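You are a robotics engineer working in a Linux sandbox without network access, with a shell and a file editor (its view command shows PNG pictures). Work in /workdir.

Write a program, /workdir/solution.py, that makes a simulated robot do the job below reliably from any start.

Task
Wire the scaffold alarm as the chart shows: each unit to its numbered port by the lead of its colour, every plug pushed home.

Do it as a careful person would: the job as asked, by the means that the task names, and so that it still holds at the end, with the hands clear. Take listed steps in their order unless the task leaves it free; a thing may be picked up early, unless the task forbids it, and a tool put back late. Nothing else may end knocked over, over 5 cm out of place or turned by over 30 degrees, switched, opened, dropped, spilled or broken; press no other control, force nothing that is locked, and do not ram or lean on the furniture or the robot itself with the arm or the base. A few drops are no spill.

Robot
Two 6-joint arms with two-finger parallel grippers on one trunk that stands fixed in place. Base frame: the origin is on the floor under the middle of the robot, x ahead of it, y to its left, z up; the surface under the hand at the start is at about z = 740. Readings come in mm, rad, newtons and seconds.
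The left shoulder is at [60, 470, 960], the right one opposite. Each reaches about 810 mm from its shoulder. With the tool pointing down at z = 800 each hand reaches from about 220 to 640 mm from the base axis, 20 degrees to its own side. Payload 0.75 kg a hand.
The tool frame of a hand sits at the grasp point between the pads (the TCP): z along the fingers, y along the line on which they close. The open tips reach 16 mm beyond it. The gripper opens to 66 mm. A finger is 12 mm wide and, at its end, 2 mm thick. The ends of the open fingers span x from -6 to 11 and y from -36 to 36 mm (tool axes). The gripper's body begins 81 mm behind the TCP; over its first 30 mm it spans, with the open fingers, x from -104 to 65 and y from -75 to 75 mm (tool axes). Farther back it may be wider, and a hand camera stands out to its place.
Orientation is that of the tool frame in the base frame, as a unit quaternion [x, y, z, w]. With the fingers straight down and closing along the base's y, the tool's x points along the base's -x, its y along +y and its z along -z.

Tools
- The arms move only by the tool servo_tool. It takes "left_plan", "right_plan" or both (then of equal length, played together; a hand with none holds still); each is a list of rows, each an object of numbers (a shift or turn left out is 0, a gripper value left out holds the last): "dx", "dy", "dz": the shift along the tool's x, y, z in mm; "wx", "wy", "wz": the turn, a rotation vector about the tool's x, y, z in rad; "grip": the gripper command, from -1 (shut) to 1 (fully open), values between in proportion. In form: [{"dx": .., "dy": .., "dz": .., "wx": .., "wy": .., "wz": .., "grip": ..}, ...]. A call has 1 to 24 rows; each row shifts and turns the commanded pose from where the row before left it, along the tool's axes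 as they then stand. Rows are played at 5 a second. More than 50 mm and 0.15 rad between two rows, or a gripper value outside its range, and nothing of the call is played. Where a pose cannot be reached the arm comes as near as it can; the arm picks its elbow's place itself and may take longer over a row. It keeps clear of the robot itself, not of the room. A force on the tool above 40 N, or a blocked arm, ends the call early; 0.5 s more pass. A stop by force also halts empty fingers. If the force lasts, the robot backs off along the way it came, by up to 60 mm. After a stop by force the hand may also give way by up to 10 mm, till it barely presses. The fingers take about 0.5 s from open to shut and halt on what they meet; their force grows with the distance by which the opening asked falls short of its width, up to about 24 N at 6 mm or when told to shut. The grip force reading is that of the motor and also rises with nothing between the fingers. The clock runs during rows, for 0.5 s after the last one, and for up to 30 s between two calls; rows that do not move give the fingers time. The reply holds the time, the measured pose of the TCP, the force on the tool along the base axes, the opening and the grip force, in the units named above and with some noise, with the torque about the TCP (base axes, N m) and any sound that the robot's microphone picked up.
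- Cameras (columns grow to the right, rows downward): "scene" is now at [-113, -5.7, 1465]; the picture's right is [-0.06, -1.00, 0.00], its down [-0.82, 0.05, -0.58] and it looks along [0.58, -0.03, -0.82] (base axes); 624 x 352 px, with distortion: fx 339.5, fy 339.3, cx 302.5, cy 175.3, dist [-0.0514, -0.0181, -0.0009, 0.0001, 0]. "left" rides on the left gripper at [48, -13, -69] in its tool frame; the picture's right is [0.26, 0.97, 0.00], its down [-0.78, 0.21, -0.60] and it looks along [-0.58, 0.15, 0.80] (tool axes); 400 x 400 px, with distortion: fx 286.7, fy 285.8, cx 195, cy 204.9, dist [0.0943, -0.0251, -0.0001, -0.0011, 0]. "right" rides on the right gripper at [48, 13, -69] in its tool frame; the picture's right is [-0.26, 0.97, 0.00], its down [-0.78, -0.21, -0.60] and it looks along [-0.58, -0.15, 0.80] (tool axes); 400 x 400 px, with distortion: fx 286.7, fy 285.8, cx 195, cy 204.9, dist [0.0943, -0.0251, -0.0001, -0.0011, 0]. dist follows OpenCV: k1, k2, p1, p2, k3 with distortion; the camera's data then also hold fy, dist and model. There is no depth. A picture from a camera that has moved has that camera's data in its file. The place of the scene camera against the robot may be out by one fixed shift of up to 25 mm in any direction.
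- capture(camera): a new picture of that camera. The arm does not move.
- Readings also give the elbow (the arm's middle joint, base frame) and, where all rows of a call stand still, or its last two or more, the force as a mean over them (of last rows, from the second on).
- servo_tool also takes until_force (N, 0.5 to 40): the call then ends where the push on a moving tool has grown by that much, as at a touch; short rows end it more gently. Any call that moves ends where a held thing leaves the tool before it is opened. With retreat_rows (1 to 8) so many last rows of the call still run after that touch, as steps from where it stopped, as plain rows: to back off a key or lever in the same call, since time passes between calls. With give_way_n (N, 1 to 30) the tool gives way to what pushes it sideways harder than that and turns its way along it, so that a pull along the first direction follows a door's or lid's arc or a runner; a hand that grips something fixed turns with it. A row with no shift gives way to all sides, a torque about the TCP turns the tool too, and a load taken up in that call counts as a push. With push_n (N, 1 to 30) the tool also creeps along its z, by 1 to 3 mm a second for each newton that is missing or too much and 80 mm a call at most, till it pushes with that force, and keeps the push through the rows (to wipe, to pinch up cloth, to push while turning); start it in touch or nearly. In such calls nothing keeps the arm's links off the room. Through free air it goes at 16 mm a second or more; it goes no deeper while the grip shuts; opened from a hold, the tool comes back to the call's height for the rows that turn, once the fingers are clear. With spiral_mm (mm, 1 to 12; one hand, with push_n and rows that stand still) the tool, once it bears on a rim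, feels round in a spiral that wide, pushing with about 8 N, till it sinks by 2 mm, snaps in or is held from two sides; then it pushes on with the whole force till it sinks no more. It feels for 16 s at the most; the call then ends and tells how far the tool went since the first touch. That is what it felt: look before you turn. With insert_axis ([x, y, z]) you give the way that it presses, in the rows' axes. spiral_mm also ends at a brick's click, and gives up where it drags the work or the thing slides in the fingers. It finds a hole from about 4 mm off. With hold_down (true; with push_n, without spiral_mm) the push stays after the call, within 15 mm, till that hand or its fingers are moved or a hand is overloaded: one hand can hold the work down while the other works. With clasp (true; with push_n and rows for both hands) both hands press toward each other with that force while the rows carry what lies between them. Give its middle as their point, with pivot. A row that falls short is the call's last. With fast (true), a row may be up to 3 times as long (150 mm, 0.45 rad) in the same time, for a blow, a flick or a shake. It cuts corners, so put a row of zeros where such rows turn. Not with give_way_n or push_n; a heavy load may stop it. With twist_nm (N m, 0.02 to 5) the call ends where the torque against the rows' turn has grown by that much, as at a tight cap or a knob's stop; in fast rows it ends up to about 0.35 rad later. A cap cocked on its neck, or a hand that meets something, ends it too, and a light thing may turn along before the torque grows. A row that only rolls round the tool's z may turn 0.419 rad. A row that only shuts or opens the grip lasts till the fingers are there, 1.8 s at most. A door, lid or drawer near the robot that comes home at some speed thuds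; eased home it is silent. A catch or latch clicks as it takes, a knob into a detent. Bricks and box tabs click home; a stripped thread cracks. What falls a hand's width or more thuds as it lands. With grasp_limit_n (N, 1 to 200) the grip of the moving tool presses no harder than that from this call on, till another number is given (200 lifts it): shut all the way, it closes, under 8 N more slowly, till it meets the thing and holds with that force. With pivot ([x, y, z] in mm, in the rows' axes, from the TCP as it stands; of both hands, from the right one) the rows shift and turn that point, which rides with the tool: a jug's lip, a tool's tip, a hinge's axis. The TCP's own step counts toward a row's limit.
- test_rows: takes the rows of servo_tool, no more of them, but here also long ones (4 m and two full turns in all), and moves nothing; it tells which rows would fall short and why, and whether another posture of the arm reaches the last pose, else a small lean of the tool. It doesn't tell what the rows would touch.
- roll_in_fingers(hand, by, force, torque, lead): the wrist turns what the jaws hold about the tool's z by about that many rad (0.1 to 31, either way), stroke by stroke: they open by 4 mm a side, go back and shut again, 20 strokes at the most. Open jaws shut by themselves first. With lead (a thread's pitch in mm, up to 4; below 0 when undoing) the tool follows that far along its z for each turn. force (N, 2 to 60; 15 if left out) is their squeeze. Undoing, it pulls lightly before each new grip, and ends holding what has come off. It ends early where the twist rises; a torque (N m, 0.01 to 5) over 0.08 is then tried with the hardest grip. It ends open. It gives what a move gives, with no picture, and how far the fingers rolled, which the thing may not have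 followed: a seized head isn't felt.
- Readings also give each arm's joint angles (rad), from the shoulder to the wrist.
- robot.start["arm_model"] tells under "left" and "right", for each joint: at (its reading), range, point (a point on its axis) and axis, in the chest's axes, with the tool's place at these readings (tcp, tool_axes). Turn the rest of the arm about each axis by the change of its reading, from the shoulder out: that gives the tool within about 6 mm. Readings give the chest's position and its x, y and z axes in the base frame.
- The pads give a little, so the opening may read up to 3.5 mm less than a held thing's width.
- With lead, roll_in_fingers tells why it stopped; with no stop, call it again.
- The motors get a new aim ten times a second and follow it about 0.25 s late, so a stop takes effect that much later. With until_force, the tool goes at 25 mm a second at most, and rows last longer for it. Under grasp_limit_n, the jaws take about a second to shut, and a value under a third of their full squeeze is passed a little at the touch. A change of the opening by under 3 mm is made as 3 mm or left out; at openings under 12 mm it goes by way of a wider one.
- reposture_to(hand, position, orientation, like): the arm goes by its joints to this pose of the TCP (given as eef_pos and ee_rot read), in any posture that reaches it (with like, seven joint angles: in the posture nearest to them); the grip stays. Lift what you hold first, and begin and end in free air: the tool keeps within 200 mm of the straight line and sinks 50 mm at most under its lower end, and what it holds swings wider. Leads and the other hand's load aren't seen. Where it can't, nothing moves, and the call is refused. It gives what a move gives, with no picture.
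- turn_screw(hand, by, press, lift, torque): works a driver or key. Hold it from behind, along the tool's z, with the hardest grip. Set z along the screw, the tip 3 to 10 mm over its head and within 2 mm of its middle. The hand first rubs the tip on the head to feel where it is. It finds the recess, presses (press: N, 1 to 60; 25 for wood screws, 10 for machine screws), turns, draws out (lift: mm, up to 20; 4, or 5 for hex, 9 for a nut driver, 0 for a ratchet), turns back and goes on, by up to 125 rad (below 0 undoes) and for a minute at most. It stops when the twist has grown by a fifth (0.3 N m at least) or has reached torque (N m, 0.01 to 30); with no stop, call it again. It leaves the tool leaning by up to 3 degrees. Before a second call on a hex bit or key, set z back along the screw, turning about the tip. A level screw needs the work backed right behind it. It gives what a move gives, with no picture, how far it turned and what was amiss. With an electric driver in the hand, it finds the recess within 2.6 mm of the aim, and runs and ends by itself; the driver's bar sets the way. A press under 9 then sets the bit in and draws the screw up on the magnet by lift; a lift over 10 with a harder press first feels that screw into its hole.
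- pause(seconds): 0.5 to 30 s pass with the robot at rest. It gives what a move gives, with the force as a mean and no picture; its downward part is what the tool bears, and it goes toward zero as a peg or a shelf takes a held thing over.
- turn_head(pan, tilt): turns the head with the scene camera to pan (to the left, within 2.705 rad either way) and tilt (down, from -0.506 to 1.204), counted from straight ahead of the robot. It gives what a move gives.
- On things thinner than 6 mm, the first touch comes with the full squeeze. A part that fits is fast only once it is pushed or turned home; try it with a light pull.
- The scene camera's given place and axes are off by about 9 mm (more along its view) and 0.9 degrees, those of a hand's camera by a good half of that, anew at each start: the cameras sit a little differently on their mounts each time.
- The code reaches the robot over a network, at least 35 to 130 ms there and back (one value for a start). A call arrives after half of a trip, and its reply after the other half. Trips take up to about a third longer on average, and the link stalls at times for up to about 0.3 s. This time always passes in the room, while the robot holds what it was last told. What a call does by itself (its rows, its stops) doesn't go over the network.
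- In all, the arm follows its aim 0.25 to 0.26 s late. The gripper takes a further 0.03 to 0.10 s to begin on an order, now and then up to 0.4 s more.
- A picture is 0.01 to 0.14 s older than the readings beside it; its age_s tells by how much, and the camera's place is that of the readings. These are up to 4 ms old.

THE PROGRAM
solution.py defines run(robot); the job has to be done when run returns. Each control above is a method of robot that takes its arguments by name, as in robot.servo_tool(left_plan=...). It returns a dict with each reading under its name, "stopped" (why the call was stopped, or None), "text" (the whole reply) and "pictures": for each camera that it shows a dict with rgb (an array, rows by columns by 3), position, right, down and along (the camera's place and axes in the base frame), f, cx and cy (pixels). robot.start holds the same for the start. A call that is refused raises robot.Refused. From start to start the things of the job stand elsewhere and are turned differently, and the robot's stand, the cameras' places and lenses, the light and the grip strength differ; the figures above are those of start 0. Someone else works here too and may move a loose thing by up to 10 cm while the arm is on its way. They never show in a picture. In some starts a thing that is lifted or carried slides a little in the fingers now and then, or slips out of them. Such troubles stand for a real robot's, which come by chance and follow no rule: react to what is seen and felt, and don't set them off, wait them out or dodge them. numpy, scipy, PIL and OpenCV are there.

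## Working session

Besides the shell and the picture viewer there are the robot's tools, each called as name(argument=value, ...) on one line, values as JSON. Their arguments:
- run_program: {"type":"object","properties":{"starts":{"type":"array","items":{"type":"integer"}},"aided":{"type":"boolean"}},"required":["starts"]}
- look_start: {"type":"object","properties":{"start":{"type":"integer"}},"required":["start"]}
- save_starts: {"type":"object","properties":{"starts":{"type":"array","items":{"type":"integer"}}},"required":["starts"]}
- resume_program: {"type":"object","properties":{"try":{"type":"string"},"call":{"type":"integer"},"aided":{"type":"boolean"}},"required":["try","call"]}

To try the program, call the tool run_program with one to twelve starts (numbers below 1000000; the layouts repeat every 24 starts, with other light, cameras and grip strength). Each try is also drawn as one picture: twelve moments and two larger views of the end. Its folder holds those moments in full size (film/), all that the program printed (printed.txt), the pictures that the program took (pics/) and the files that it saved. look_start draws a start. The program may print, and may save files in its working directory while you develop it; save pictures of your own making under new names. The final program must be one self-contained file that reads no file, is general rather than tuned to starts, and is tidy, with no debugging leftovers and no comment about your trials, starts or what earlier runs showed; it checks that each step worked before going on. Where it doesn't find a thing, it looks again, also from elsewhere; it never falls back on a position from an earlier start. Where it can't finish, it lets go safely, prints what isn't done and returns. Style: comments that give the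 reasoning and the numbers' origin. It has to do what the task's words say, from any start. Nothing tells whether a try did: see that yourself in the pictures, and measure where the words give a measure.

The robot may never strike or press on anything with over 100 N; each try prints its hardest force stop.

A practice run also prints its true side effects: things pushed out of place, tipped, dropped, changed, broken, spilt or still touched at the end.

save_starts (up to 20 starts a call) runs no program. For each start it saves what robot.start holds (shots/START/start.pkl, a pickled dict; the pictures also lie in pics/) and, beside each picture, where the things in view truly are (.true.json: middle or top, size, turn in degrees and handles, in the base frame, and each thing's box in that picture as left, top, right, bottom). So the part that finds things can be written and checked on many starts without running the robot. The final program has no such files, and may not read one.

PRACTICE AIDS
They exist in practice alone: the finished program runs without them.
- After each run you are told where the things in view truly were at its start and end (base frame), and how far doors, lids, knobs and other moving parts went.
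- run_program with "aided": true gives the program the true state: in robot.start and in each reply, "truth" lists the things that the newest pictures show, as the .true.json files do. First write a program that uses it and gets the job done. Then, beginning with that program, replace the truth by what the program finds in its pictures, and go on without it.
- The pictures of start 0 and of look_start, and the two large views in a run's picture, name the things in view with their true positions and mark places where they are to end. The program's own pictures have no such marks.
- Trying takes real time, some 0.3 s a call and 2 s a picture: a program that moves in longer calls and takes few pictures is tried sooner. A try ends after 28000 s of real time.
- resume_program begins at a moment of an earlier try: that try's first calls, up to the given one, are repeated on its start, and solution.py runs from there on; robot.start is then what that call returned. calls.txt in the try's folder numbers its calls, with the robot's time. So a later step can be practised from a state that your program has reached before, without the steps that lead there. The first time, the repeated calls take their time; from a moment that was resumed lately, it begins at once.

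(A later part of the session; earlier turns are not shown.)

```bash
cd /workdir && cat src/e_bench.py src/f_plan.py
```

```text
# ---------------------------------------------------------------------------------------------
# What is on the table, and the room that it leaves for a hand

def finger_points(opening):
    """Points on the outer edges of both fingers, in tool axes from the grip point."""
    back, across, side = grid([0, 6, 12, 19, 27, 37, 50, 68, 86], [0, 0.5, 1], [-1, 1]).T
    x = (-2 - 0.39 * back) * (1 - across) + (8 + 0.3 * back) * across
    return np.column_stack([x, side * (opening / 2 + np.minimum(1.5 + 0.38 * back, 27)), 16.5 - back]) - GRIP_POINT


# The rest of the hand: the fingers' rail, the camera, the motor and the wrist.
PALM_POINTS = np.vstack([grid([-37, -6, 25], np.linspace(-75, 75, 9), [-72, -104]), grid([42, 65], [-25, 25], [-68, -92]),
                         grid([-104, -80, -55], [-30, 0, 30], [-90, -135]), grid([-40, 40], [-40, 40], [-135, -190])]) - GRIP_POINT

# Boxes, each by its lowest and highest corner.
ROW_BOXES = [[(-4, -BOARD_HALF, -50), (80, BOARD_HALF, BOARD_TOP)], [(0, -HUB_HALF, 0), (80, HUB_HALF, HUB_TOP)]]
ROW_BOXES += [[(0, y - UNIT_HALF, 0), (60, y + UNIT_HALF, UNIT_BOX_TOP)] for y in UNIT_Y.values()]
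ROW_BOXES += [[(x, UNIT_Y[name] - half, UNIT_BOX_TOP), (60, UNIT_Y[name] + half, top)] for name, (x, half, top) in UNIT_TOP.items()]

# The robot keeps a hand off the plate that carries its arms: off all that is behind this x of the
# base frame and under this height over the table.
PLATE_X, PLATE_TOP = 180.0, 110.0


class Bench:
    """Which sockets are filled and where the loose plugs were last seen."""

    def __init__(self, calibration):
        self.calibration = calibration
        self.seated = set()
        # Sockets in which a plug may have been left hanging, and those from which one stands proud.
        self.tried, self.proud = set(), set()
        self.loose = {colour: [] for colour in CHART}
        # Guesses at plugs that have moved unseen.
        self.traces = {colour: [] for colour in CHART}
        # What looked like a plug, but was none to the fingers.
        self.phantoms = []

    def open_sockets(self, colour):
        return [socket for socket in CHART[colour] if socket not in self.seated]

    def missing(self, colour):
        return len(self.open_sockets(colour)) - len(self.loose[colour])

    def forget(self, plug):
        self.loose[plug.colour] = [other for other in self.loose[plug.colour] if other is not plug]

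    def lose(self, plug):
        self.forget(plug)
        self.traces[plug.colour].append(plug)

    def reopen(self, socket, plug):
        self.seated.remove(socket)
        self.proud.add(socket)
        self.lose(plug)

    def trace(self, colour):
        """A guess at a missing plug: as it was lost, else a lead's length behind its twin, else before its unit."""
        if self.traces[colour]:
            return self.traces[colour][-1]
        for twin in self.loose[colour]:
            return Plug(colour, twin.place - LEAD_LENGTH * twin.axes[:, 0], frame(twin.yaw + np.pi))
        return Plug(colour, SOCKETS[CHART[colour][0]] - 130 * X, frame(0.0))

    def tow(self, colour, end):
        """One plug of a lead has been taken to end, which drags the other along the row till the cord is slack."""
        for twin in self.loose[colour]:
            self.lose(twin)
            slack = np.sqrt(max(TETHER ** 2 - (twin.place[0] - end[0]) ** 2, 0))
            twin.place[1] = np.clip(twin.place[1], end[1] - slack, end[1] + slack)

    def clearance(self, poses, opening):
        """For each of n poses, the hand's least distance from the row, the seated plugs and the
        robot's plate, and that of its palm from the table."""
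        axes = hand_axes(poses[:, 3], poses[:, 4], poses[:, 5])
        points = np.float32(np.vstack([PALM_POINTS, finger_points(opening)]) @ axes.transpose(0, 2, 1) + poses[:, None, :3])
        origin, site = self.calibration.site()
        least = np.minimum(points[:, :len(PALM_POINTS), 2].min(1) - 8,
                           np.maximum(points @ site[0] + origin[0] - PLATE_X, points[..., 2] - PLATE_TOP).min(1))
        lowest, highest = points.min(1), points.max(1)
        for low, high in np.float32(ROW_BOXES + [seated_box(socket) for socket in self.seated]):
            near = np.all((highest > low - 15) & (lowest < high + 15), axis=1)
            beyond = np.maximum(low - points[near], points[near] - high)
            distance = np.linalg.norm(np.maximum(beyond, 0), axis=-1) + np.minimum(beyond.max(-1), 0)
            least[near] = np.minimum(least[near], distance.min(1))
        return np.minimum(least, 15.0)

    def crowding(self, poses, opening):
        """A cost for passing close: infinite under 3 mm, which is twice what a hand is placed to."""
        room = self.clearance(poses, opening)
        return np.where(room < 3, np.inf, (np.maximum(9 - room, 0) / 8) ** 2)

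    def take_in(self, view, least):
        """Update the plugs from a view: add those that it shows, forget those that it should."""
        hanging = []
        for socket in self.tried - self.seated:
            plug = see_socket(view, socket)
            if plug and plug.likeness > least:
                if face_gap(plug) < HOME_GAP and socket not in self.proud:
                    self.seated.add(socket)
                else:
                    hanging.append(plug)
        plain = copy(view)
        plain.clear = view.clear.copy()
        for socket in self.seated:
            plain.hide(corners(seated_box(socket)))
        for plug in hanging:
            plain.hide(plug.corners())
        for colour in CHART:
            wanted = len(self.open_sockets(colour))
            found = [plug for plug in hanging if plug.colour == colour] + (find_lying(plain, colour, least) if wanted else [])
            for plug in self.loose[colour]:
                same = [other for other in found if overlap(plug, other)]
                if np.linalg.norm(plug.place - view.place) < 0.85 * sight_range(view) and plain.shows(plug.corners()) > 0.9:
                    # Less will do to confirm a plug than to find one.
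                    again = None if same or plug.hangs() else fit_lying(plain, colour, plug.place)
                    if again and again.likeness > FAINT_LIKENESS:
                        found.append(again)
                    elif not same:
                        self.lose(plug)
                elif all(other.likeness < plug.likeness - 0.1 for other in same):
                    # A glimpse from afar or past a finger doesn't replace a better sight.
                    found = [other for other in found if other not in same] + [plug]
            found = [plug for plug in found if not any(overlap(plug, other) for other in self.phantoms)]
            found = self.loose[colour] = sorted(found, key=lambda plug: -plug.likeness)[:wanted]
            # The traces nearest to known plugs have been followed up.
            traces = self.traces[colour]
            while len(traces) > self.missing(colour):
                traces.remove(min(traces, key=lambda trace: min([np.linalg.norm(trace.place - plug.place) for plug in found], default=0)))


# ---------------------------------------------------------------------------------------------
# Choosing poses

# The fingers' opening on the way, when coming down over a plug (4 mm to spare on each side) and
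# when letting go.
WAY_OPENING, GRASP_OPENING, RELEASE_OPENING = 36.0, 21.0, 20.0
# The opening reads 8 mm on a plug's boot, 12 on its body, and up to 16 across its corners or with a
# cord caught beside it.  These limits lie between.
HELD_WIDTHS = 10.0, 13.8, 17.0
# A plug stays level, so the hand has one tilt from the table to the socket.  Under 12 degrees the
# fingers lean against the row, over 40 the camera meets the table.
TILTS = np.radians([12, 16, 20, 24, 28, 32, 36, 40])
ROLLS = np.radians([0, -8, 8, -16, 16, -24, 24, -32, 32, -40, 40])
# The hand may be turned against a plug by this much: closing squares the plug up.
SKEWS = np.radians([0, -14, 14, -27, 27])


def grasp_opening(skew):
    """Across a skewed plug the fingers' own width takes up room."""
    return GRASP_OPENING + 22 * abs(np.sin(skew))


def grasp_poses(places, yaws, tilts, rolls, opening=GRASP_OPENING, floor=0.0):
    """Poses with the fingers astride plugs at places, and their tips at the height of floor."""
    angles = np.column_stack(np.broadcast_arrays(yaws, tilts, rolls))
    tips = finger_points(opening)[:6] @ hand_axes(*angles.T).transpose(0, 2, 1)
    up = frame(angles[:, 0], 0.0, angles[:, 2])[:, :, 2]
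    return np.column_stack([places - up * ((tips[..., 2].min(1) + places[..., 2] - floor) / up[:, 2])[:, None], angles])


def hover_poses(grasps):
    """Above and behind grasps, where the camera sees the plug well under the fingertips."""
    heading = frame(grasps[:, 3])[:, :, 0]
    return grasps + np.column_stack([52 * Z - 18 * heading, np.zeros((len(grasps), 3))])


def grasp_costs(arm, bench, poses, opening=GRASP_OPENING):
    """What speaks against each of these poses for taking a plug."""
    costs = arm.effort(poses) + 0.3 * arm.effort(hover_poses(poses)) + ((poses[:, 4] - 0.4) / 0.6) ** 2
    able = np.isfinite(costs)
    costs[able] += bench.crowding(poses[able], opening)
    return costs


def grasps_of(arm, bench, plug, turned, tilt):
    """The costs and poses for taking a plug, turned by 0 or pi against the hand, so that it is level
    when the hand has this tilt.  A rolled or skewed hand gets past the row, the robot's plate and
    the wrist's stop, but holds less surely."""
    floor, own_roll = (plug.place[2] - BODY_HALF[2], plug.roll) if plug.hangs() else (0.0, 0.0)
    found = []
    for skew in SKEWS[:1] if plug.hangs() else SKEWS:
        rolls, opening = ROLLS[:5] if skew else ROLLS, grasp_opening(skew)
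        poses = grasp_poses(plug.place, plug.yaw + turned + skew, tilt + perch(plug) * np.cos(turned), rolls + own_roll, opening, floor)
        costs = grasp_costs(arm, bench, poses, opening) + (rolls / 0.3) ** 2 + (skew / 0.36) ** 2
        found += [(cost, pose) for cost, pose in zip(costs, poses) if np.isfinite(cost)]
    return found


def perch(plug):
    """The pitch of a plug that rests on cords, less what the fingers will press out of it."""
    return 0.7 * plug.pitch * (plug.place[2] > 9)


def insert_options(arm, bench, socket, tilts, place=GRIP_POINT):
    """For each tilt, the best roll about the plug's axis for pushing it into socket, and its cost.
    The plug's middle is at this place in tool axes."""
    tilt, roll = grid(tilts, np.radians(np.arange(-48, 49, 6))).T
    home = np.column_stack([SOCKETS[socket] - X * BODY_HALF[0] - hand_axes(0.0, tilt, roll) @ (place - GRIP_POINT), 0 * tilt, tilt, roll])
    # Under a push, the commanded pose lies some 25 mm beyond the true one.
    costs = np.max([arm.effort(shifted(home, X * along)) for along in (-35, 0, 12)], axis=0) + (roll / 0.9) ** 2
    able = np.isfinite(costs)
    costs[able] += bench.crowding(home[able], RELEASE_OPENING)
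    costs = costs.reshape(len(tilts), -1)
    return roll[costs.argmin(1)], costs.min(1)


def socket_cost(arms, bench, socket):
    """How hard a socket is for the arm that it suits best; 4 stands for out of reach."""
    return min(4.0, *(insert_options(arm, bench, socket, TILTS[::2])[1].min() for arm in arms))


def hindrance(arms, bench, socket):
    """How much harder a plug in this socket would make the open ones beside it."""
    beside = [other for other in PORT_Y.keys() - bench.seated if 0 < abs(PORT_Y[other] - SOCKETS[socket][1]) < 40]
    before = sum(socket_cost(arms, bench, other) for other in beside)
    bench.seated.add(socket)
    after = sum(socket_cost(arms, bench, other) for other in beside)
    bench.seated.remove(socket)
    return after - before


def resting_spots(arms, bench, plug, socket):
    """Places and yaws in which to lay a plug down on its way to socket, and the cost of each: that
    of going on from there, and of how far its cord has to be dragged and bent."""
    x, y, yaws = grid([-85, -125, -165], SOCKETS[socket][1] + np.arange(-240, 241, 40), np.radians(np.arange(-90, 91, 30))).T
    places = np.column_stack([x, y, np.full(len(x), BODY_HALF[2])])
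    costs = np.full(len(x), np.inf)
    for arm in arms:
        for tilt, cost in zip(TILTS, insert_options(arm, bench, socket, TILTS)[1]):
            if np.isfinite(cost):
                costs = np.minimum(costs, cost + grasp_costs(arm, bench, grasp_poses(places, yaws, tilt, 0.0)))
    # Nearer the row, the cords of finished leads lie thicker.
    costs += np.linalg.norm(places - plug.place, axis=1) / 300 + np.abs(wrap(yaws - plug.yaw)) / 4 + x / 250 + 1
    for other in sum(bench.loose.values(), []):
        if other is not plug:
            costs[np.linalg.norm(places - other.place, axis=1) < 55] += 2
    for end in bench.seated.intersection(CHART[plug.colour]):
        costs[np.linalg.norm(places - SOCKETS[end], axis=1) > TETHER - 20] = np.inf
    return places, yaws, costs


def resting_pose(arm, bench, spots, turned, tilt):
    """The best pose, and its cost, for laying down on one of the spots a plug that this arm holds
    with this tilt, and turned by this angle against the hand."""
    places, yaws, costs = spots
    poses = grasp_poses(places, yaws + turned, tilt, 0.0)
    costs = costs + grasp_costs(arm, bench, poses)
    return poses[costs.argmin()], costs.min()


# A way to deal with a plug: which arm takes it in which pose, and where it lays it down again, if at all.
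Option = namedtuple("Option", "cost arm grasp rest")


def options_for(arms, bench, plug, socket):
    """Ways to get a plug to socket.  Laying it down in between is only thought of where there is no
    good way in one grasp; then the hand may also take it from its pin's end."""
    options = []
    for arm in arms:
        for tilt, more in zip(TILTS, insert_options(arm, bench, socket, TILTS)[1]):
            if np.isfinite(more):
                options += [Option(cost + more, arm, pose, None) for cost, pose in grasps_of(arm, bench, plug, 0.0, tilt)]
    if all(option.cost > 3.5 for option in options):
        spots = resting_spots(arms, bench, plug, socket)
        for arm, turned, tilt in product(arms, (0.0, np.pi), (0.0, *TILTS[::2])):
            grasps = grasps_of(arm, bench, plug, turned, tilt)
            rest, more = resting_pose(arm, bench, spots, turned, tilt) if grasps else (None, np.inf)
            if np.isfinite(more):
                options += [Option(cost + more + 1.5, arm, pose, rest) for cost, pose in grasps]
    return options


def way_to(arm, bench, goal, height, opening):
    """Poses that lead to goal at about this height, clear of things and within the arm's reach; None
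    if there are none.  Ways that go higher, that turn farther from the row, that tilt the hand less
    meanwhile or that go lower, down to 45 mm, are tried in the order of their extra effort."""
    start, goal = arm.pose(), arm.unwound(goal)
    ends = np.array([start, goal])
    room = min(7.0, bench.clearance(ends, opening).min() - 1)
    ways = grid([rise for rise in (0, 15, 35, 70, 120, -25, -50) if height + rise >= 45], [0, 55, 80, 110], [0, 0.2, 0.4])
    for rise, back, upright in ways[np.argsort(np.abs(ways) @ [1.0, 0.4, 120.0] + 100 * (ways[:, 0] < 0))]:
        raised = np.maximum(ends, [-np.inf, -np.inf, height + rise, -np.inf, -np.inf, -np.inf])
        drawn = raised - [0, 0, 0, 0, upright, 0]
        if back:
            drawn[:, 0] = np.minimum(drawn[:, 0], -back)
        poses, last = [], start
        for pose in (raised[0], drawn[0], drawn[1], raised[1]):
            if min(np.abs((pose - other) * [1, 1, 1, 100, 100, 100]).max() for other in (last, goal)) > 3:
                poses.append(pose)
                last = pose
        route = arm.route(poses + [goal], 20.0)
        smooth = np.abs(np.diff(arm.joints_for(route), axis=0)).max() < 0.6
        if smooth and arm.strain(route).max() < 1.2 and bench.clearance(route, opening).min() > room:
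            return poses + [goal]
    return None
```

```bash
cd /workdir && sed -n 1,270p src/g_job.py
```

```text
# ---------------------------------------------------------------------------------------------
# The job

TABLE_Z = 740.0

# Poses for the left hand (the right one's are mirrored).  The first looks at the units from a safe
# height; the others see sockets from many sides, which is what tells the wrist's errors apart.
CALIBRATION_POSES = [(-170, 290, 190, 0, 0.2, 0), (-120, 350, 120, -0.6, 0.35, 0), (-95, 285, 75, 0, 0.35, 0),
                     (-120, 190, 130, 0.65, 0.35, 0), (-95, 100, 70, 0, 0.45, 0), (-100, 10, 80, 0, 0.45, -0.2),
                     (-120, 170, 115, -0.8, 0.35, 0)]
# Looking along the row from 170 mm up, a picture shows the table's whole depth and 200 mm of its length.
SWEEP_POSES = [(-140, y, 170, -np.pi / 2, 0, 0) for y in (130, 280, 430, 590)]

# A socket's funnel catches a pin 1.7 mm off.  After a miss these offsets in y and z are tried; the
# camera tells the pin's height less well than its place to the side.
PECKS = [(0, 0), (0, 2), (0, -2), (2, 0), (-2, 0), (0, 0), (0, 4.2), (0, -4.2)]
# The pin's depth, the push and the rocking across it, step by step.  A pin slides in freely for 3 mm
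# and snaps at 5 to 25 N.  It wedges at a slant of 5 degrees, which 2 mm at the fingers give it, so
# a plug that doesn't go is rocked, with enough force to overcome the joints' friction.
PUSHES = [(2, 0, 0), (4, 3, 0), (5, 7, 0), (6, 12, 0), (7, 18, 0), (8, 22, 7), (9, 24, 11), (9, 29, 11), (9, 29, 14), (9, 35, 11)]
PULLS = [(-8, 0), (-15, 7), (-22, 10), (-28, 10), (-34, 12)]
# The round in which it is rocked, sideways and up: mostly in the plane in which it pivots.
ROCKING = np.array([(0, 0, -1), (0, 0, -1), (0, 0.6, 0), (0, 0, 1), (0, 0, 1), (0, -0.6, 0), (0, 0, 0)])
# The cords of finished leads arch up to 80 mm over the table; a plug is carried over them.
CARRY_HEIGHT = 105.0
# A lead takes two attempts if all goes well, and is left after this many.
MOST_ATTEMPTS = 14


class Job:
    def __init__(self, robot):
        self.robot = robot
        self.calibration = Calibration(TABLE_Z)
        self.bench = Bench(self.calibration)
        self.arms = [Arm(robot, index, self.calibration) for index in (0, 1)]
        # The arm that is over the table, and the plug that it holds, in tool axes.
        self.busy = None
        self.held = None
        self.attempts = dict.fromkeys(CHART, 0)
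        self.failures = dict.fromkeys(SOCKETS, 0)

    # -- getting about

    def park(self, arm):
        """Put a hand up in front of its shoulder, out of the head camera's view of the row."""
        origin, site = self.calibration.site()
        pose = np.r_[(np.array([300, 400 * arm.side, TABLE_Z + 260]) - origin) @ site, 0, 0, 0]
        way = way_to(arm, self.bench, pose, 130, arm.opening) if arm is self.busy else [pose]
        arm.move(*(way or [shifted(arm.pose(), 100 * Z), pose]), step=45)
        self.busy = None

    def travel(self, arm, goal, height, opening=None, step=40.0):
        """Only one arm is over the table at a time."""
        if self.busy not in (None, arm):
            self.park(self.busy)
        self.busy = arm
        way = way_to(arm, self.bench, goal, height, max(arm.opening, opening or 0))
        if way is None:
            raise Failed(f"no clear way for the {arm.name} hand")
        arm.move(*way, step=step, opening=opening)

    def visit(self, arm, pose):
        """Take the open hand to about this pose for a look; False if it can't go there."""
        pose = arm.easiest(pose, np.arange(0, 150, 20), np.arange(-0.3, 0.31, 0.1), np.arange(0, 0.5, 0.1))
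        if pose is None or self.bench.clearance(pose[None], 66.0)[0] < 8:
            return False
        try:
            self.travel(arm, pose, 70, 66.0)
        except Failed as failure:
            print("Another view is needed:", failure)
            return False
        return True

    # -- looking

    def locate_row(self):
        for arm in self.arms:
            self.park(arm)
        for pan, tilt in ((0.0, 0.85), (0.3, 0.75), (-0.3, 0.75), (0.0, 1.0)):
            self.robot.turn_head(pan=pan, tilt=tilt)
            row, quality = find_row(View(self.robot.capture(camera="scene")["pictures"]["scene"]), TABLE_Z)
            print('row', row, quality)  #dbg
            if quality > 0.5:
                return self.calibration.set_row(*row)
        raise Failed("the row of units was not found")

    def calibrate(self, arm):
        """Sight sockets from all calibration poses; if they don't fit together, begin anew a little aside."""
        for aside in (0 * X, -20 * X - 35 * Y + 10 * Z, -10 * X + 35 * Y + 20 * Z):
            values, sightings, counted = self.calibration.values.copy(), list(self.calibration.sightings), 0
            for pose in CALIBRATION_POSES:
                if self.visit(arm, arm.mirrored(shifted(pose, aside))):
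                    view = arm.look()
                    if counted < 2 and align_row(view) < 0.45:
                        continue
                    sockets = find_sockets(view, SOCKETS, 12)
                    self.calibration.add(arm, arm.joints, view, sockets)
                    counted += len(sockets)
            print('calibrated', arm.name, counted, round(self.calibration.miss, 2), self.calibration.values[:4], np.concatenate(self.calibration.of(arm)) * ([1e3] * 6 + [1] * 3 + [1e3] * 3))  #dbg
            if counted >= 10 and self.calibration.miss < 0.8:
                return
            self.calibration.values, self.calibration.sightings = values, sightings
        raise Failed(f"the {arm.name} arm could not be calibrated")

    def observe(self, arm, least=CLEAR_LIKENESS):
        view = arm.look()
        view.paint = paint_maps(view)
        self.bench.take_in(view, least)
        return view

    def survey(self, spot, yaw, least=CLEAR_LIKENESS):
        """A view along yaw with spot between the open fingers, from the nearer hand that can give one."""
        pose = np.r_[spot[:2] - 90 * frame(yaw)[:2, 0], 140, yaw, 0, 0]
        for arm in sorted(self.arms, key=lambda arm: np.linalg.norm(arm.from_shoulder(pose)) - 150 * (arm is self.busy)):
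            if self.visit(arm, pose):
                return self.observe(arm, least)
        return None

    def search(self, colour):
        """Look for a lead's missing plugs: where one should be, then from other sides and farther
        off, then again for anything faintly like one, and at last everywhere."""
        spots = grid([-60, -180], np.arange(-540, 541, 180))
        for end in self.bench.seated.intersection(CHART[colour]):
            spots = spots[np.linalg.norm(spots - SOCKETS[end][:2], axis=1) < LEAD_LENGTH + 90]
        for least, count in ((CLEAR_LIKENESS, 12), (FAINT_LIKENESS, 3), (CLEAR_LIKENESS - 0.07, 3 * len(spots))):
            done = set()
            while self.bench.missing(colour) and len(done) < count:
                trace = self.bench.trace(colour)
                views = {(*spot, yaw) for spot in (trace.place[:2], *spots) for yaw in (-np.pi / 2, 0.0, np.pi / 2)}
                view = min(views - done, key=lambda view: np.linalg.norm(view[:2] - trace.place[:2]) + 80 * abs(wrap(view[2] - trace.yaw)))
                done.add(view)
                self.survey(np.array(view[:2]), view[2], least)
                print('   search', colour, np.round(view, 1), least, [(p.place[:2].round().tolist(), round(np.degrees(p.yaw)), round(float(p.likeness), 2)) for p in self.bench.loose[colour]])  #dbg
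        if self.bench.missing(colour):
            # What the fingers once missed may have been a plug after all.
            self.bench.phantoms = []

    def inspect(self):
        """Look at every filled socket, and reopen those that are seen to be empty or not pushed home."""
        unsure = {socket: [] for socket in self.bench.seated}
        for socket in sorted(unsure, key=lambda socket: -self.busy.side * SOCKETS[socket][1]):
            # Seen along the row, a gap at the face lies across the picture.
            inward = -np.copysign(np.pi / 2, SOCKETS[socket][1] + self.calibration.values[1])
            for yaw, ahead in ((inward, 0), (inward, 70), (inward / 2, 0), (0.0, 0)):
                view = self.survey(SOCKETS[socket] - 55 * X - ahead * frame(yaw)[:, 0], yaw) if socket in unsure else None
                for other, (plug, gap) in socket_gaps(view, self.bench.seated).items() if view else ():
                    print('   inspect', other, round(float(plug.likeness), 2), round(-plug.place[0] - BODY_HALF[0], 1), round(gap, 1))  #dbg
                    if other in unsure:
                        unsure[other].append((plug, gap))
                        gaps = [gap for plug, gap in unsure[other] if plug.likeness > FAINT_LIKENESS]
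                        # Half the limit will do from one picture.
                        if gaps and np.median(gaps) < HOME_GAP * min(len(gaps) / 2 + 0.1, 1):
                            del unsure[other]
        for socket, sights in unsure.items():
            plug, gap = max(sights, key=lambda sight: sight[0].likeness, default=(None, 0))
            # An empty socket scores under 0.2.  Where pictures leave it open, the snap is trusted.
            if plug and (plug.likeness < 0.3 or plug.likeness > FAINT_LIKENESS and gap > HOME_GAP):
                print(f"The plug in {socket} is not home.")
                self.bench.reopen(socket, plug)

    # -- handling

    def options(self, plug, socket):
        """The ways to deal with a plug, the best first.  After failures the order is shaken up, so
        that the same thing isn't tried again."""
        options = options_for(self.arms, self.bench, plug, socket)
        shake = np.random.default_rng(self.failures[socket]).random(len(options)) * min(self.failures[socket], 3) * 0.4
        options = [option._replace(cost=option.cost + more + 0.15 * (option.arm is not self.busy)) for option, more in zip(options, shake)]
        return sorted(options, key=lambda option: option.cost)

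    def approach(self, plug, socket):
        """Go over a plug and look at it from close by, till the best way to take it begins where
        the hand is.  Gives the plug as it lies now, and that way."""
        looked = None
        for _ in range(4):
            for option in self.options(plug, socket)[:40]:
                hover = option.arm.unwound(hover_poses(option.grasp[None])[0])
                change = hover - option.arm.pose()
                if looked is not option.arm or np.linalg.norm(change[:3]) > 25 or abs(change[3]) > 0.45:
                    if way_to(option.arm, self.bench, hover, 65, max(option.arm.opening, WAY_OPENING)):
                        break
                elif option.arm.may_go(option.grasp):
                    return plug, option
                print('   may not', np.degrees(option.grasp[3:]).round())  #dbg
            else:
                self.bench.lose(plug)
                raise Failed(f"the {plug.colour} plug can't be taken where it lies")
            print('PLUG', plug.colour, socket, plug.place.round(), round(np.degrees(plug.yaw)), round(float(plug.likeness), 2), option.arm.name, 'cost', round(option.cost, 2), 'yaw, tilt, roll', np.degrees(option.grasp[3:]).round(), 'rest', option.rest)  #dbg
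            self.travel(option.arm, hover, 65, WAY_OPENING)
            looked = option.arm
            # Only this view counts now.
            plug.likeness = 0.0
            self.observe(looked)
            near = [seen for seen in self.bench.loose[plug.colour] if seen is not plug and np.linalg.norm(seen.place - plug.place) < 60]
            if plug in self.bench.loose[plug.colour]:
                self.bench.lose(plug)
            if not near:
                raise Failed(f"the {plug.colour} plug is no longer where it was")
            plug = min(near, key=lambda seen: np.linalg.norm(seen.place - plug.place))
            print('   seen', plug.place.round(1), round(np.degrees(plug.yaw)), round(float(plug.likeness), 2), plug.axes[2].round(2))  #dbg
        raise Failed(f"the {plug.colour} plug doesn't show clearly")

    def descend(self, arm, down, opening, on_table):
        """Lower the fingers round a plug, to a light touch if it lies on the table.  Gives the height
        at which the readings then put their tips."""
        arm.move(shifted(down, 30 * Z), opening=opening, step=20)
        for height in (17, 21, 17, 21, 17):
            arm.move(shifted(down, height * Z), step=8)
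            off = (arm.pose() - down)[:3] @ frame(down[3])
            print('   above', height, off.round(1))  #dbg
            if height == 17 and np.all(np.abs(off[:2]) < [4, 2.5]):
                break
        free = arm.force()[2]
        for gap in (8, 3, -1, -4) if on_table else (8, 3, 0):
            arm.move(shifted(down, gap * Z), step=8, free=gap > 5)
            height, load = arm.pose()[2] - down[2], arm.force()[2] - free
            print('   down', gap, ((arm.pose() - down)[:3] @ frame(down[3])).round(1), round(load))  #dbg
            if gap < 5 and height > gap + 1.5 and load > 3.5:
                break
        # Fingers that rub hard on the table jam as they close.
        if load > 8:
            arm.relax()
        return height

    def pick(self, arm, plug, grasp, attempt):
        """Take a plug a little behind its middle, which keeps the fingers off the face; after a
        failure somewhere else, as a cord or a neighbour may be in the way."""
        on_table, opening = not plug.hangs(), grasp_opening(grasp[3] - plug.yaw)
        down = shifted(grasp, frame(plug.yaw)[:, 0] * (-2, -6, 2)[attempt % 3])
        height = self.descend(arm, down, opening, on_table)
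        # On a cord the tips stop at 4 mm, on a plug at 12.
        if height > max(7.5, on_table * (plug.place[2] - 3)):
            raise Failed(f"the fingers didn't get down beside the {plug.colour} plug")
        arm.grip(0.0)
        if arm.opening < 7:
            self.bench.phantoms.append(plug)
        # Where the tips touch the table, the height that is read for them is the readings' error.
        error = height if on_table and abs(height) < 3 else 0.0
        print('   width', arm.opening, 'F', arm.force().round())  #dbg
        if arm.opening > HELD_WIDTHS[1] and abs(grasp[5]) < 0.35:
            # A cord beside the plug is caught too: close again above it.
            arm.grip(opening)
            arm.move(shifted(down, 12 * Z), step=8, free=False)
            arm.move(shifted(down, (5 + error) * Z), step=8, free=False)
            arm.grip(0.0)
            print('   width', arm.opening, 'F', arm.force().round())  #dbg
        if not HELD_WIDTHS[0] < arm.opening < HELD_WIDTHS[2]:
            self.bench.lose(plug)
            raise Failed(f"the fingers didn't close on the {plug.colour} plug")
        self.bench.forget(plug)
        # Closing has centred the plug between the fingers and squared it up with them.
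        turned = np.pi * (np.cos(plug.yaw - grasp[3]) < 0)
        place = Plug(plug.colour, plug.place + error * Z, plug.axes).within(*arm.tool()).place * [1, 0, 1]
        self.held = Plug(plug.colour, place, hand_axes(0.0, arm.pose()[4]).T @ frame(turned, perch(plug)))
        if not on_table:
            self.pull(arm)
            arm.move(shifted(arm.pose(), -12 * X), step=8, free=False)
        elif arm.opening > HELD_WIDTHS[1]:
            # Held across its corners, it may roll square once it is off the table.
            arm.move(shifted(arm.pose(), 10 * Z), step=8, free=False)
            print('   lifted', arm.opening)  #dbg

    def check_held(self, arm):
        if arm.opening < HELD_WIDTHS[0]:
            raise Failed(f"the {self.held.colour} plug has slipped out")

    def pin_pose(self, socket, angles, depth, aside=(0, 0)):
        """The pose with this tilt and roll that puts the held plug's pin that deep in socket."""
```

```bash
cd /workdir && sed -n 270,530p src/g_job.py
```

```text
        """The pose with this tilt and roll that puts the held plug's pin that deep in socket."""
        axes = hand_axes(0.0, *angles)
        return np.r_[SOCKETS[socket] + np.r_[depth, aside] - axes @ (self.held.pin() - GRIP_POINT), 0.0, angles]

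    def pin_place(self, arm, socket):
        return self.held.on(*arm.tool()).pin() - SOCKETS[socket]

    def slant(self, tilt):
        """How far the held plug's nose is up when the hand has this tilt."""
        return tilt - np.arctan2(self.held.axes[2, 0], -self.held.axes[0, 0])

    def pin_angles(self, arm, socket):
        """The tilt and roll for pushing the held plug into socket: level, if the row leaves room for that."""
        slants = np.radians([0, -2, 2, -4, 4, -7, 7, -10, 10, -14, 14])
        tilts = slants - self.slant(0.0)
        rolls, costs = insert_options(arm, self.bench, socket, tilts, self.held.place)
        costs += np.abs(slants) / 0.05
        behind, _, above = (GRIP_POINT - self.held.place) @ self.held.axes * [-1, 1, 1]
        if not (np.isfinite(costs.min()) and behind < 14 and above < 10 and arm.opening < HELD_WIDTHS[1]):
            raise Failed(f"the {self.held.colour} plug sits badly in the fingers")
        return tilts[costs.argmin()], rolls[costs.argmin()]

    def work(self, arm, pose, lag, force, rocking):
        """Push or pull the held plug along the sockets' axis, rocking it meanwhile."""
        forces = force * X + rocking * ROCKING @ frame(0.0, 0.0, pose[5]).T
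        try:
            arm.press(pose, lag, self.held.place, forces if rocking else forces[:1])
        except Failed:
            # With the joints' friction in the reading, a firm push may end at the robot's 40 N.
            self.check_held(arm)
        print('   work', force, rocking, self.held.on(*arm.tool()).pin().round(1), arm.force().round(), arm.sounds, (arm.reply["stopped"] or "")[:7])  #dbg

    def push(self, arm, socket, angles, aside, most):
        """Lead the pin to the socket and push it along its axis, up to the given force, till it snaps.
        Gives "home", "missed" or "jammed"."""
        # Coming on in even steps keeps each joint on one side of its play.
        for _ in range(3):
            for depth in (-12, -6, -2):
                arm.move(self.pin_pose(socket, angles, depth, aside), step=8, free=depth < -3)
            print('   near', aside, self.pin_place(arm, socket).round(1), 'slant', round(np.degrees(self.slant(angles[0]))))  #dbg
            if np.linalg.norm(self.pin_place(arm, socket)[1:] - aside) < 1.7:
                break
        lag = arm.joints_for(self.pin_pose(socket, angles, -2, aside)[None])[0] - arm.aim
        arm.heard("snap")
        depths = []
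        for depth, force, rocking in (step for step in PUSHES if step[1] <= most):
            self.work(arm, self.pin_pose(socket, angles, depth, aside), lag, force, rocking)
            if "snap" in arm.sounds:
                self.work(arm, self.pin_pose(socket, angles, PIN_LENGTH, aside), lag, min(force, 22), 0)
                break
            depths.append(self.pin_place(arm, socket)[0])
            if len(depths) == 3:
                # In the hole the first three steps gain 2 mm or more, on the face next to nothing.
                if depths[2] - depths[0] < 1.3:
                    arm.relax()
                    return "missed"
                # With its pin in the hole, the plug pivots level between the fingers as the hand goes on.
                self.held = self.held.pivoted(GRIP_POINT, self.slant(angles[0]) * Y)
        # A plug that was creeping in may snap at the last moment.
        arm.relax()
        return "home" if arm.heard("snap") else "jammed"

    def pull(self, arm):
        """Draw the held plug out of its socket.  It wedges on the way out as it does on the way in."""
        pose = arm.pose()
        lag = arm.lags_at(pose).mean(0)
        for force, rocking in PULLS:
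            self.work(arm, shifted(pose, -4 * X), lag, force, rocking)
            if self.held.on(*arm.tool()).pin()[0] < 1:
                break
        arm.relax()
        if self.held.on(*arm.tool()).pin()[0] > 1:
            raise Failed(f"the {self.held.colour} plug is stuck")

    def bring(self, arm, socket):
        """Carry the held plug to a socket from above, so that it shoves no cord ahead of it."""
        self.travel(arm, self.pin_pose(socket, self.pin_angles(arm, socket), -17), CARRY_HEIGHT, step=30)

    def shed(self, arm, socket):
        """Rid the plug's front of a cord that it may have brought along: back away till the cord has
        sprung back, come again from above, and wipe down the face past the socket."""
        angles = self.pin_angles(arm, socket)
        arm.move(self.pin_pose(socket, angles, -80), step=20)
        arm.look()  #dbg
        self.bring(arm, socket)
        arm.look()  #dbg
        wipe = np.array([self.pin_pose(socket, angles, depth, (0, z)) for depth, z in ((-17, 16), (-5, 16), (-5, -9), (-24, -9), (-17, 0))])
        if self.bench.clearance(wipe, arm.opening).min() > 2:
            arm.move(*wipe, step=12, free=False)

    def insert(self, arm, socket):
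        self.bring(arm, socket)
        if socket in self.bench.proud:
            self.shed(arm, socket)
        self.bench.tried.add(socket)
        self.bench.proud.discard(socket)
        pecks, jams = list(PECKS), 0
        while pecks and jams < 3:
            self.check_held(arm)
            guess = self.held  #dbg
            self.held = fit_held(arm.look(0.0), self.held.on(*arm.tool())).within(*arm.tool())
            print('   held', arm.opening, 'pin', ((self.held.pin() - guess.pin()) @ guess.axes).round(1), 'pitch', round(np.degrees(np.arcsin(self.held.axes[:, 0] @ guess.axes[:, 2]))), round(float(self.held.likeness), 2), 'grip', ((GRIP_POINT - self.held.place) @ self.held.axes).round(1)); note(self.held, guess, socket)  #dbg
            angles = self.pin_angles(arm, socket)
            # A hard push would snap the plug in even on a cord, so that is kept for a second go.
            outcome = self.push(arm, socket, angles, pecks[0], np.inf if jams else 30)
            print('   ' + outcome, np.degrees(angles).round())  #dbg
            if outcome == "home":
                self.bench.seated.add(socket)
                self.held = None
                return self.release(arm, -X)
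            if outcome == "jammed":
                jams += 1
                self.pull(arm)
            arm.move(self.pin_pose(socket, angles, -8), self.pin_pose(socket, angles, -17), step=8, free=False)
            if outcome == "jammed" and jams == 1:
                self.shed(arm, socket)
            if outcome == "missed" or jams == 2:
                pecks.pop(0)
        raise Failed(f"the {self.held.colour} plug didn't go into {socket}")

    def release(self, arm, away):
        """Open, and draw the fingers out along their own plane before leaving in the given direction."""
        if self.held:
            self.bench.lose(self.held.on(*arm.tool()))
            self.held = None
        arm.grip(RELEASE_OPENING)
        pose = arm.pose()
        up = frame(pose[3], 0.0, pose[5])[:, 2]
        arm.move(shifted(pose, 20 * up + 8 * away), shifted(pose, 20 * up + 40 * away + 20 * Z), step=15)

    def put_down(self, arm, rest):
        axes = hand_axes(*rest[3:])
        lowest = min((self.held.corners() - GRIP_POINT) @ axes[2])
        rest = np.r_[rest[:2], max(rest[2], -lowest) + 1, rest[3:]]
        self.travel(arm, shifted(rest, 14 * Z), 45, step=25)
        arm.move(rest, step=8, free=False)
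        print('   put down', self.held.on(*arm.tool()).place.round())  #dbg
        self.release(arm, 0 * X)

    def let_go(self, socket):
        """After a failure: lay down what is held, open the hand and lift it clear."""
        arm = self.busy
        try:
            if self.held and arm.opening > HELD_WIDTHS[0]:
                turned = np.pi * (self.held.axes[0, 0] > 0)
                spots = resting_spots(self.arms, self.bench, self.held.on(*arm.tool()), socket)
                rest, cost = resting_pose(arm, self.bench, spots, turned, np.clip(self.held.pitch * np.cos(turned), 0, 0.6))
                pose = arm.pose()
                self.put_down(arm, rest if np.isfinite(cost) else np.r_[min(pose[0], -85), pose[1], 7, pose[3:5], 0])
        except Failed as failure:
            print("Letting go where the hand is:", failure)
        try:
            if self.held or arm and arm.pose()[2] < 45:
                self.release(arm, -X * (arm.pose()[0] > -60))
        except Failed as failure:
            print("The hand is not clear yet:", failure)

    # -- the order of work

    def next_lead(self):
        """A lead's second end follows its first.  Else the lead nearest the row goes first, so that
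        none is dragged over another, unless its port would bar the way to the next one."""
        def cost(colour):
            sockets = self.bench.open_sockets(colour)
            nearness = np.mean([plug.place[0] for plug in self.bench.loose[colour] or [self.bench.trace(colour)]])
            barring = sum(hindrance(self.arms, self.bench, socket) for socket in sockets if socket in PORT_Y)
            return 500 * len(sockets) - nearness + 150 * barring + 200 * max(sum(self.failures[socket] for socket in sockets) - 1, 0)

        leads = [colour for colour in CHART if self.bench.open_sockets(colour) and self.attempts[colour] < MOST_ATTEMPTS]
        return min(leads, key=cost) if leads else None

    def next_end(self, colour):
        """The easier of a lead's loose plugs, and its socket: left plug to left socket, right to right."""
        plugs = sorted(self.bench.loose[colour], key=lambda plug: plug.place[1])
        sockets = sorted(self.bench.open_sockets(colour), key=lambda socket: SOCKETS[socket][1])
        if len(plugs) == 1:
            sockets.sort(key=lambda socket: np.linalg.norm(SOCKETS[socket] - plugs[0].place))

        ends = list(zip(plugs, sockets))
        costs = [min([option.cost for option in self.options(*end)], default=50) for end in ends]

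        def cost(index):
            # A stiff cord shoves the other plug, who knows where, as its ends come together; that is
            # the worse, the harder that one is to take as it is.
            (plug, socket), (twin, _) = ends[index], ends[index - 1]
            shove = max(np.linalg.norm(twin.place - plug.place) - np.linalg.norm(twin.place - SOCKETS[socket]), 0)
            return self.failures[socket] + costs[index] + shove / 100 * (1 + min(costs[index - 1], 4))

        return ends[min(range(len(ends)), key=cost)]

    def connect(self, colour):
        """Bring one plug of this lead a step on: into its socket, or to where it can be taken there from."""
        socket = self.bench.open_sockets(colour)[0]
        self.attempts[colour] += 1
        try:
            self.search(colour)
            if not self.bench.open_sockets(colour):
                return
            if not self.bench.loose[colour]:
                # Three such searches are enough.
                self.attempts[colour] += MOST_ATTEMPTS // 3
                raise Failed(f"no {colour} plug is to be seen")
            plug, socket = self.next_end(colour)
            plug, option = self.approach(plug, socket)
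            self.pick(option.arm, plug, option.grasp, self.failures[socket])
            if option.rest is None:
                self.bench.tow(colour, SOCKETS[socket] - 36 * X)
                self.insert(option.arm, socket)
            else:
                self.bench.tow(colour, option.rest)
                self.put_down(option.arm, option.rest)
        except Failed as failure:
            print("Trying again:", failure)
            self.failures[socket] += 1
            self.let_go(socket)

    def prepare(self):
        self.locate_row()
        for arm in self.arms if self.calibration.values[1] > 0 else self.arms[::-1]:
            self.calibrate(arm)
            for pose in SWEEP_POSES:
                if self.visit(arm, arm.mirrored(pose)):
                    self.observe(arm)
        print('swept', {c: [(p.place[:2].round().tolist(), round(np.degrees(p.yaw)), round(float(p.likeness), 2)) for p in ps] for c, ps in self.bench.loose.items()})  #dbg
        for colour in CHART:
            if not self.bench.loose[colour]:
                self.search(colour)

    def wire(self):
        """Plug in all leads, then look them over, and mend what a tug on a cord has undone."""
        for _ in range(4):
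            while colour := self.next_lead():
                self.connect(colour)
            self.inspect()
            if not self.next_lead():
                break


def run(robot):
    job = Job(robot)
    try:
        job.prepare()
        job.wire()
    except (Failed, robot.Refused) as failure:
        print("Giving up:", failure)
    try:
        if job.held:
            job.let_go(CHART[job.held.colour][0])
        if job.busy:
            job.park(job.busy)
    except (Failed, robot.Refused) as failure:
        print("The hand could not be put away:", failure)
    missing = [f"{colour} into {socket}" for colour in CHART for socket in job.bench.open_sockets(colour)]
    print("Not done: " + ", ".join(missing) if missing else "All sixteen plugs are home.")
```

```bash
cd /workdir && cat dev/t31.py dev/lib.py dev/t26.py dev/t29.py dev/wrap.py; ls tries* 2>/dev/null | head -50; ls
```

```text
exec(open('dev/lib.py').read())
L=load('020');V=views(L);ims=[];lab=[]
for v in V:
    m=v.meta
    if m['call'] in (126,135,157,179):
        v.mask_fingers(*m['tool'],m['opening'],0.0)
        g=Plug('black',*L['views'][[x['call'] for x in L['views']].index(126)]['guess'])
        for pitch in (0.3,0.5,0.7):
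            p=fit_held(v,g.pivoted(GRIP_POINT,-pitch*g.axes[:,1]).on(*m['tool']));h=p.within(*m['tool'])
            print(m['call'],pitch,round(np.degrees(np.arcsin(h.axes[:,0]@g.axes[:,2]))),((GRIP_POINT-h.place)@h.axes).round(1),((h.pin()-g.pin())@g.axes).round(1),round(float(p.likeness),2))
            if pitch==0.5:
                im=cv2.resize(np.clip(v.rgb,0,255).astype(np.uint8),None,fx=3,fy=3,interpolation=cv2.INTER_CUBIC);im=(255*(im/255.)**0.55).astype(np.uint8);raw=im.copy()
                draw(im,v,p.place,p.axes,(0,255,255),3);ims+=[raw[280:740,460:760],im[280:740,460:760]];lab+=[m['call'],'']
mont(ims,8,scale=0.65,labels=lab)
import glob,pickle,numpy as np,time,sys,os
np.set_printoptions(precision=2,suppress=True,linewidth=170)
exec(''.join(open(f).read() for f in sorted(glob.glob('/workdir/src/*.py'))))
def load(run):
    d=glob.glob(f'/workdir/runs/{run}*')[0] if not os.path.isdir(run) else run
    L=pickle.load(open(d+'/log.pkl','rb'))
    for n,k,r in L['calls']:
        for p in (r.get('pictures') or {}).values(): p['rgb']=cv2.imdecode(p['rgb'],1)
    return L
def views(L):
    out=[]
    for m in L['views']:
        v=View(L['calls'][m['call']-1][2]['pictures'][m['arm']],m['place'],m['axes']);v.mask_fingers(*m['tool'],m['opening']);v.meta=m;out.append(v)
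    return out
def mont(ims,cols,out='/workdir/m1.png',scale=1,labels=None,flip=True):
    R=[]
    for i,im in enumerate(ims):
        im=np.clip(im,0,255).astype(np.uint8)
        if im.ndim==2: im=np.dstack([im]*3)
        im=im[...,::-1].copy()
        if flip: im=im[::-1,::-1].copy()
        if scale!=1: im=cv2.resize(im,None,fx=scale,fy=scale,interpolation=cv2.INTER_CUBIC if scale>1 else cv2.INTER_AREA)
        if labels is not None: cv2.putText(im,str(labels[i]),(2,12),0,0.45,(0,255,255),1)
        R.append(im)
    H=max(i.shape[0] for i in R);W=max(i.shape[1] for i in R)
    M=np.zeros(((len(R)+cols-1)//cols*H,cols*W,3),np.uint8)
    for k,i in enumerate(R): M[k//cols*H:k//cols*H+i.shape[0],k%cols*W:k%cols*W+i.shape[1]]=i
    cv2.imwrite(out,M)
def draw(im,view,place,axes,col=(255,0,255),s=1):
    C=grid([-1,1],[-1,1],[-1,1])*BODY_HALF
    P=(view.pixels(np.vstack([C,[[13,0,0],[22,0,0],[-13,0,0],[-23,0,0]]])@axes.T+place)+0.5)*s-0.5
    for i,j in [(i,j) for i in range(8) for j in range(i) if bin(i^j).count('1')==1]+[(8,9)]:
        cv2.line(im,tuple((P[i]*16).astype(int).tolist()),tuple((P[j]*16).astype(int).tolist()),col,1,cv2.LINE_AA,4)
# held views with overlay: t26.py RUN 'calls'
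exec(open('dev/lib.py').read())
L=load(sys.argv[1]);V=views(L);want=eval(sys.argv[2]);ims=[];lab=[]
for v in V:
    m=v.meta
    if 'held' in m and m['call'] in want:
        P,R=m['tool'];c,p,a=m['held']
        im=cv2.resize(np.clip(v.rgb,0,255).astype(np.uint8),None,fx=3,fy=3,interpolation=cv2.INTER_CUBIC)
        im=(255*(im/255.)**0.7).astype(np.uint8)
        raw=im.copy()
        draw(im,v,P+R@p,R@a,(0,255,255),3);ims+=[raw[200:800,380:780],im[200:800,380:780]];lab+=[f"{c} {m['call']}",'']
mont(ims,min(len(ims),6),scale=0.65,labels=lab)
exec(open('dev/lib.py').read())
L=load(sys.argv[1]);V=views(L);want=eval(sys.argv[3]);col=sys.argv[2];ims=[];lab=[]
for v in V:
    if v.meta['call'] in want:
        v.paint=paint_maps(v);t=time.time()
        for p in find_lying(v,col,0.45):
            print(v.meta['call'],p.place.round(1),round(np.degrees(p.yaw)),'pitch',round(np.degrees(np.arcsin(p.axes[2,0]))),'roll',round(np.degrees(np.arcsin(p.axes[2,1]))),round(float(p.likeness),2),round(time.time()-t,2))


# ---- development logging
import pickle, time
np.set_printoptions(precision=2, suppress=True, linewidth=170)
_VIEWS, _CALLS = [], []
_run, _look = run, Arm.look
def _logged_look(self, *a, **k):
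    v = _look(self, *a, **k)
    _VIEWS.append(dict(call=len(_CALLS), arm=self.name, place=v.place.copy(), axes=v.axes.copy(), tool=self.tool(), opening=self.opening,
                       joints=self.joints.copy(), cal=self.calibration.values.copy(), pose=self.pose()))
    return v
Arm.look = _logged_look
class _Proxy:
    def __init__(s, r): s._r = r; s.start = r.start; s.Refused = r.Refused
    def __getattr__(s, n):
        f = getattr(s._r, n)
        def g(**k):
            r = f(**k); _CALLS.append((n, k, r)); return r
        return g
_print = print
_DBG = open('dbg.txt', 'w', buffering=1)
def print(*a, **k):
    _print(f'[{len(_CALLS)}]', *a, **k, file=_DBG)
    if isinstance(a[0], str) and a[0][:1].isupper() and a[0] != 'PLUG' or a[0] == 'cpu': _print(f'[{len(_CALLS)}]', *[str(x)[:110] for x in a], **k)
def note(held, guess, socket):
    _VIEWS[-1].update(held=(held.colour, held.place, held.axes), guess=(guess.place, guess.axes), socket=socket)
def run(robot):
    t = time.process_time()
    try: _run(_Proxy(robot))
    except Exception:
        import traceback; traceback.print_exc(file=_DBG); raise
    finally:
        print('cpu', round(time.process_time() - t), 'pics', len(_VIEWS))
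        if not globals().get('OFFLINE'):
            import io
            for n, k, r in _CALLS:
                for p in (r.get('pictures') or {}).values():
                    p['rgb'] = cv2.imencode('.png', np.asarray(p['rgb'], np.uint8))[1]
            pickle.dump(dict(start=robot.start, calls=_CALLS, views=_VIEWS), open('log.pkl', 'wb'))
__pycache__
build.sh
dev
m1.png
m2.png
mask_left.png
mask_right.png
pics
runs
shots
solution.py
src
src_016
start0
```

```bash
cd /workdir && ls runs; du -sh runs; df -h . | tail -1; python dev/t31.py
```

```text
003_start9
004_start9
005_start9
006_start9
007_start9
008_start9
009_start25
009_start33
009_start42
009_start47
010_start16
010_start28
010_start30
010_start39
010_start42
010_start47
011_start39
012_start39
013_start108
013_start112
013_start114
013_start118
013_start120
013_start121
013_start123
013_start127
014_start112
015_start112
016_start145
016_start146
016_start150
016_start162
016_start163
016_start166
017_start166
018_start166
019_start166
020_start145
976M	runs
/dev/vda        252G  2.4G   79G   3% /
126 0.3 14 [-1.6  0.1  4.1] [ 0.1 -0.1  4.2] 0.54
126 0.5 22 [-1.6  0.4  6.1] [ 0.3 -0.4  5.7] 0.57
126 0.7 42 [1.7 0.6 2.8] [-6.7 -0.6 13.9] 0.46
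135 0.3 18 [-1.3  0.2  5.3] [ 0.  -0.2  4.5] 0.49
135 0.5 28 [2.1 0.2 2.9] [-4.9 -0.2  9.4] 0.43
135 0.7 42 [2.3 0.5 2.6] [-7.3 -0.5 13.7] 0.46
157 0.3 19 [-0.1  0.1  3.4] [-1.8 -0.1  6.6] 0.5
157 0.5 29 [0.7 0.2 3.6] [-3.4 -0.2  9.6] 0.56
157 0.7 39 [1.6 0.2 3.4] [-5.8 -0.2 12.7] 0.52
179 0.3 40 [4.5 0.2 4.9] [-7.2 -0.2  9.9] 0.51
179 0.5 40 [4.6 0.1 4.4] [-7.6 -0.1 10.3] 0.51
179 0.7 50 [5.  0.2 2.6] [-10.8  -0.2  13.8] 0.53
```

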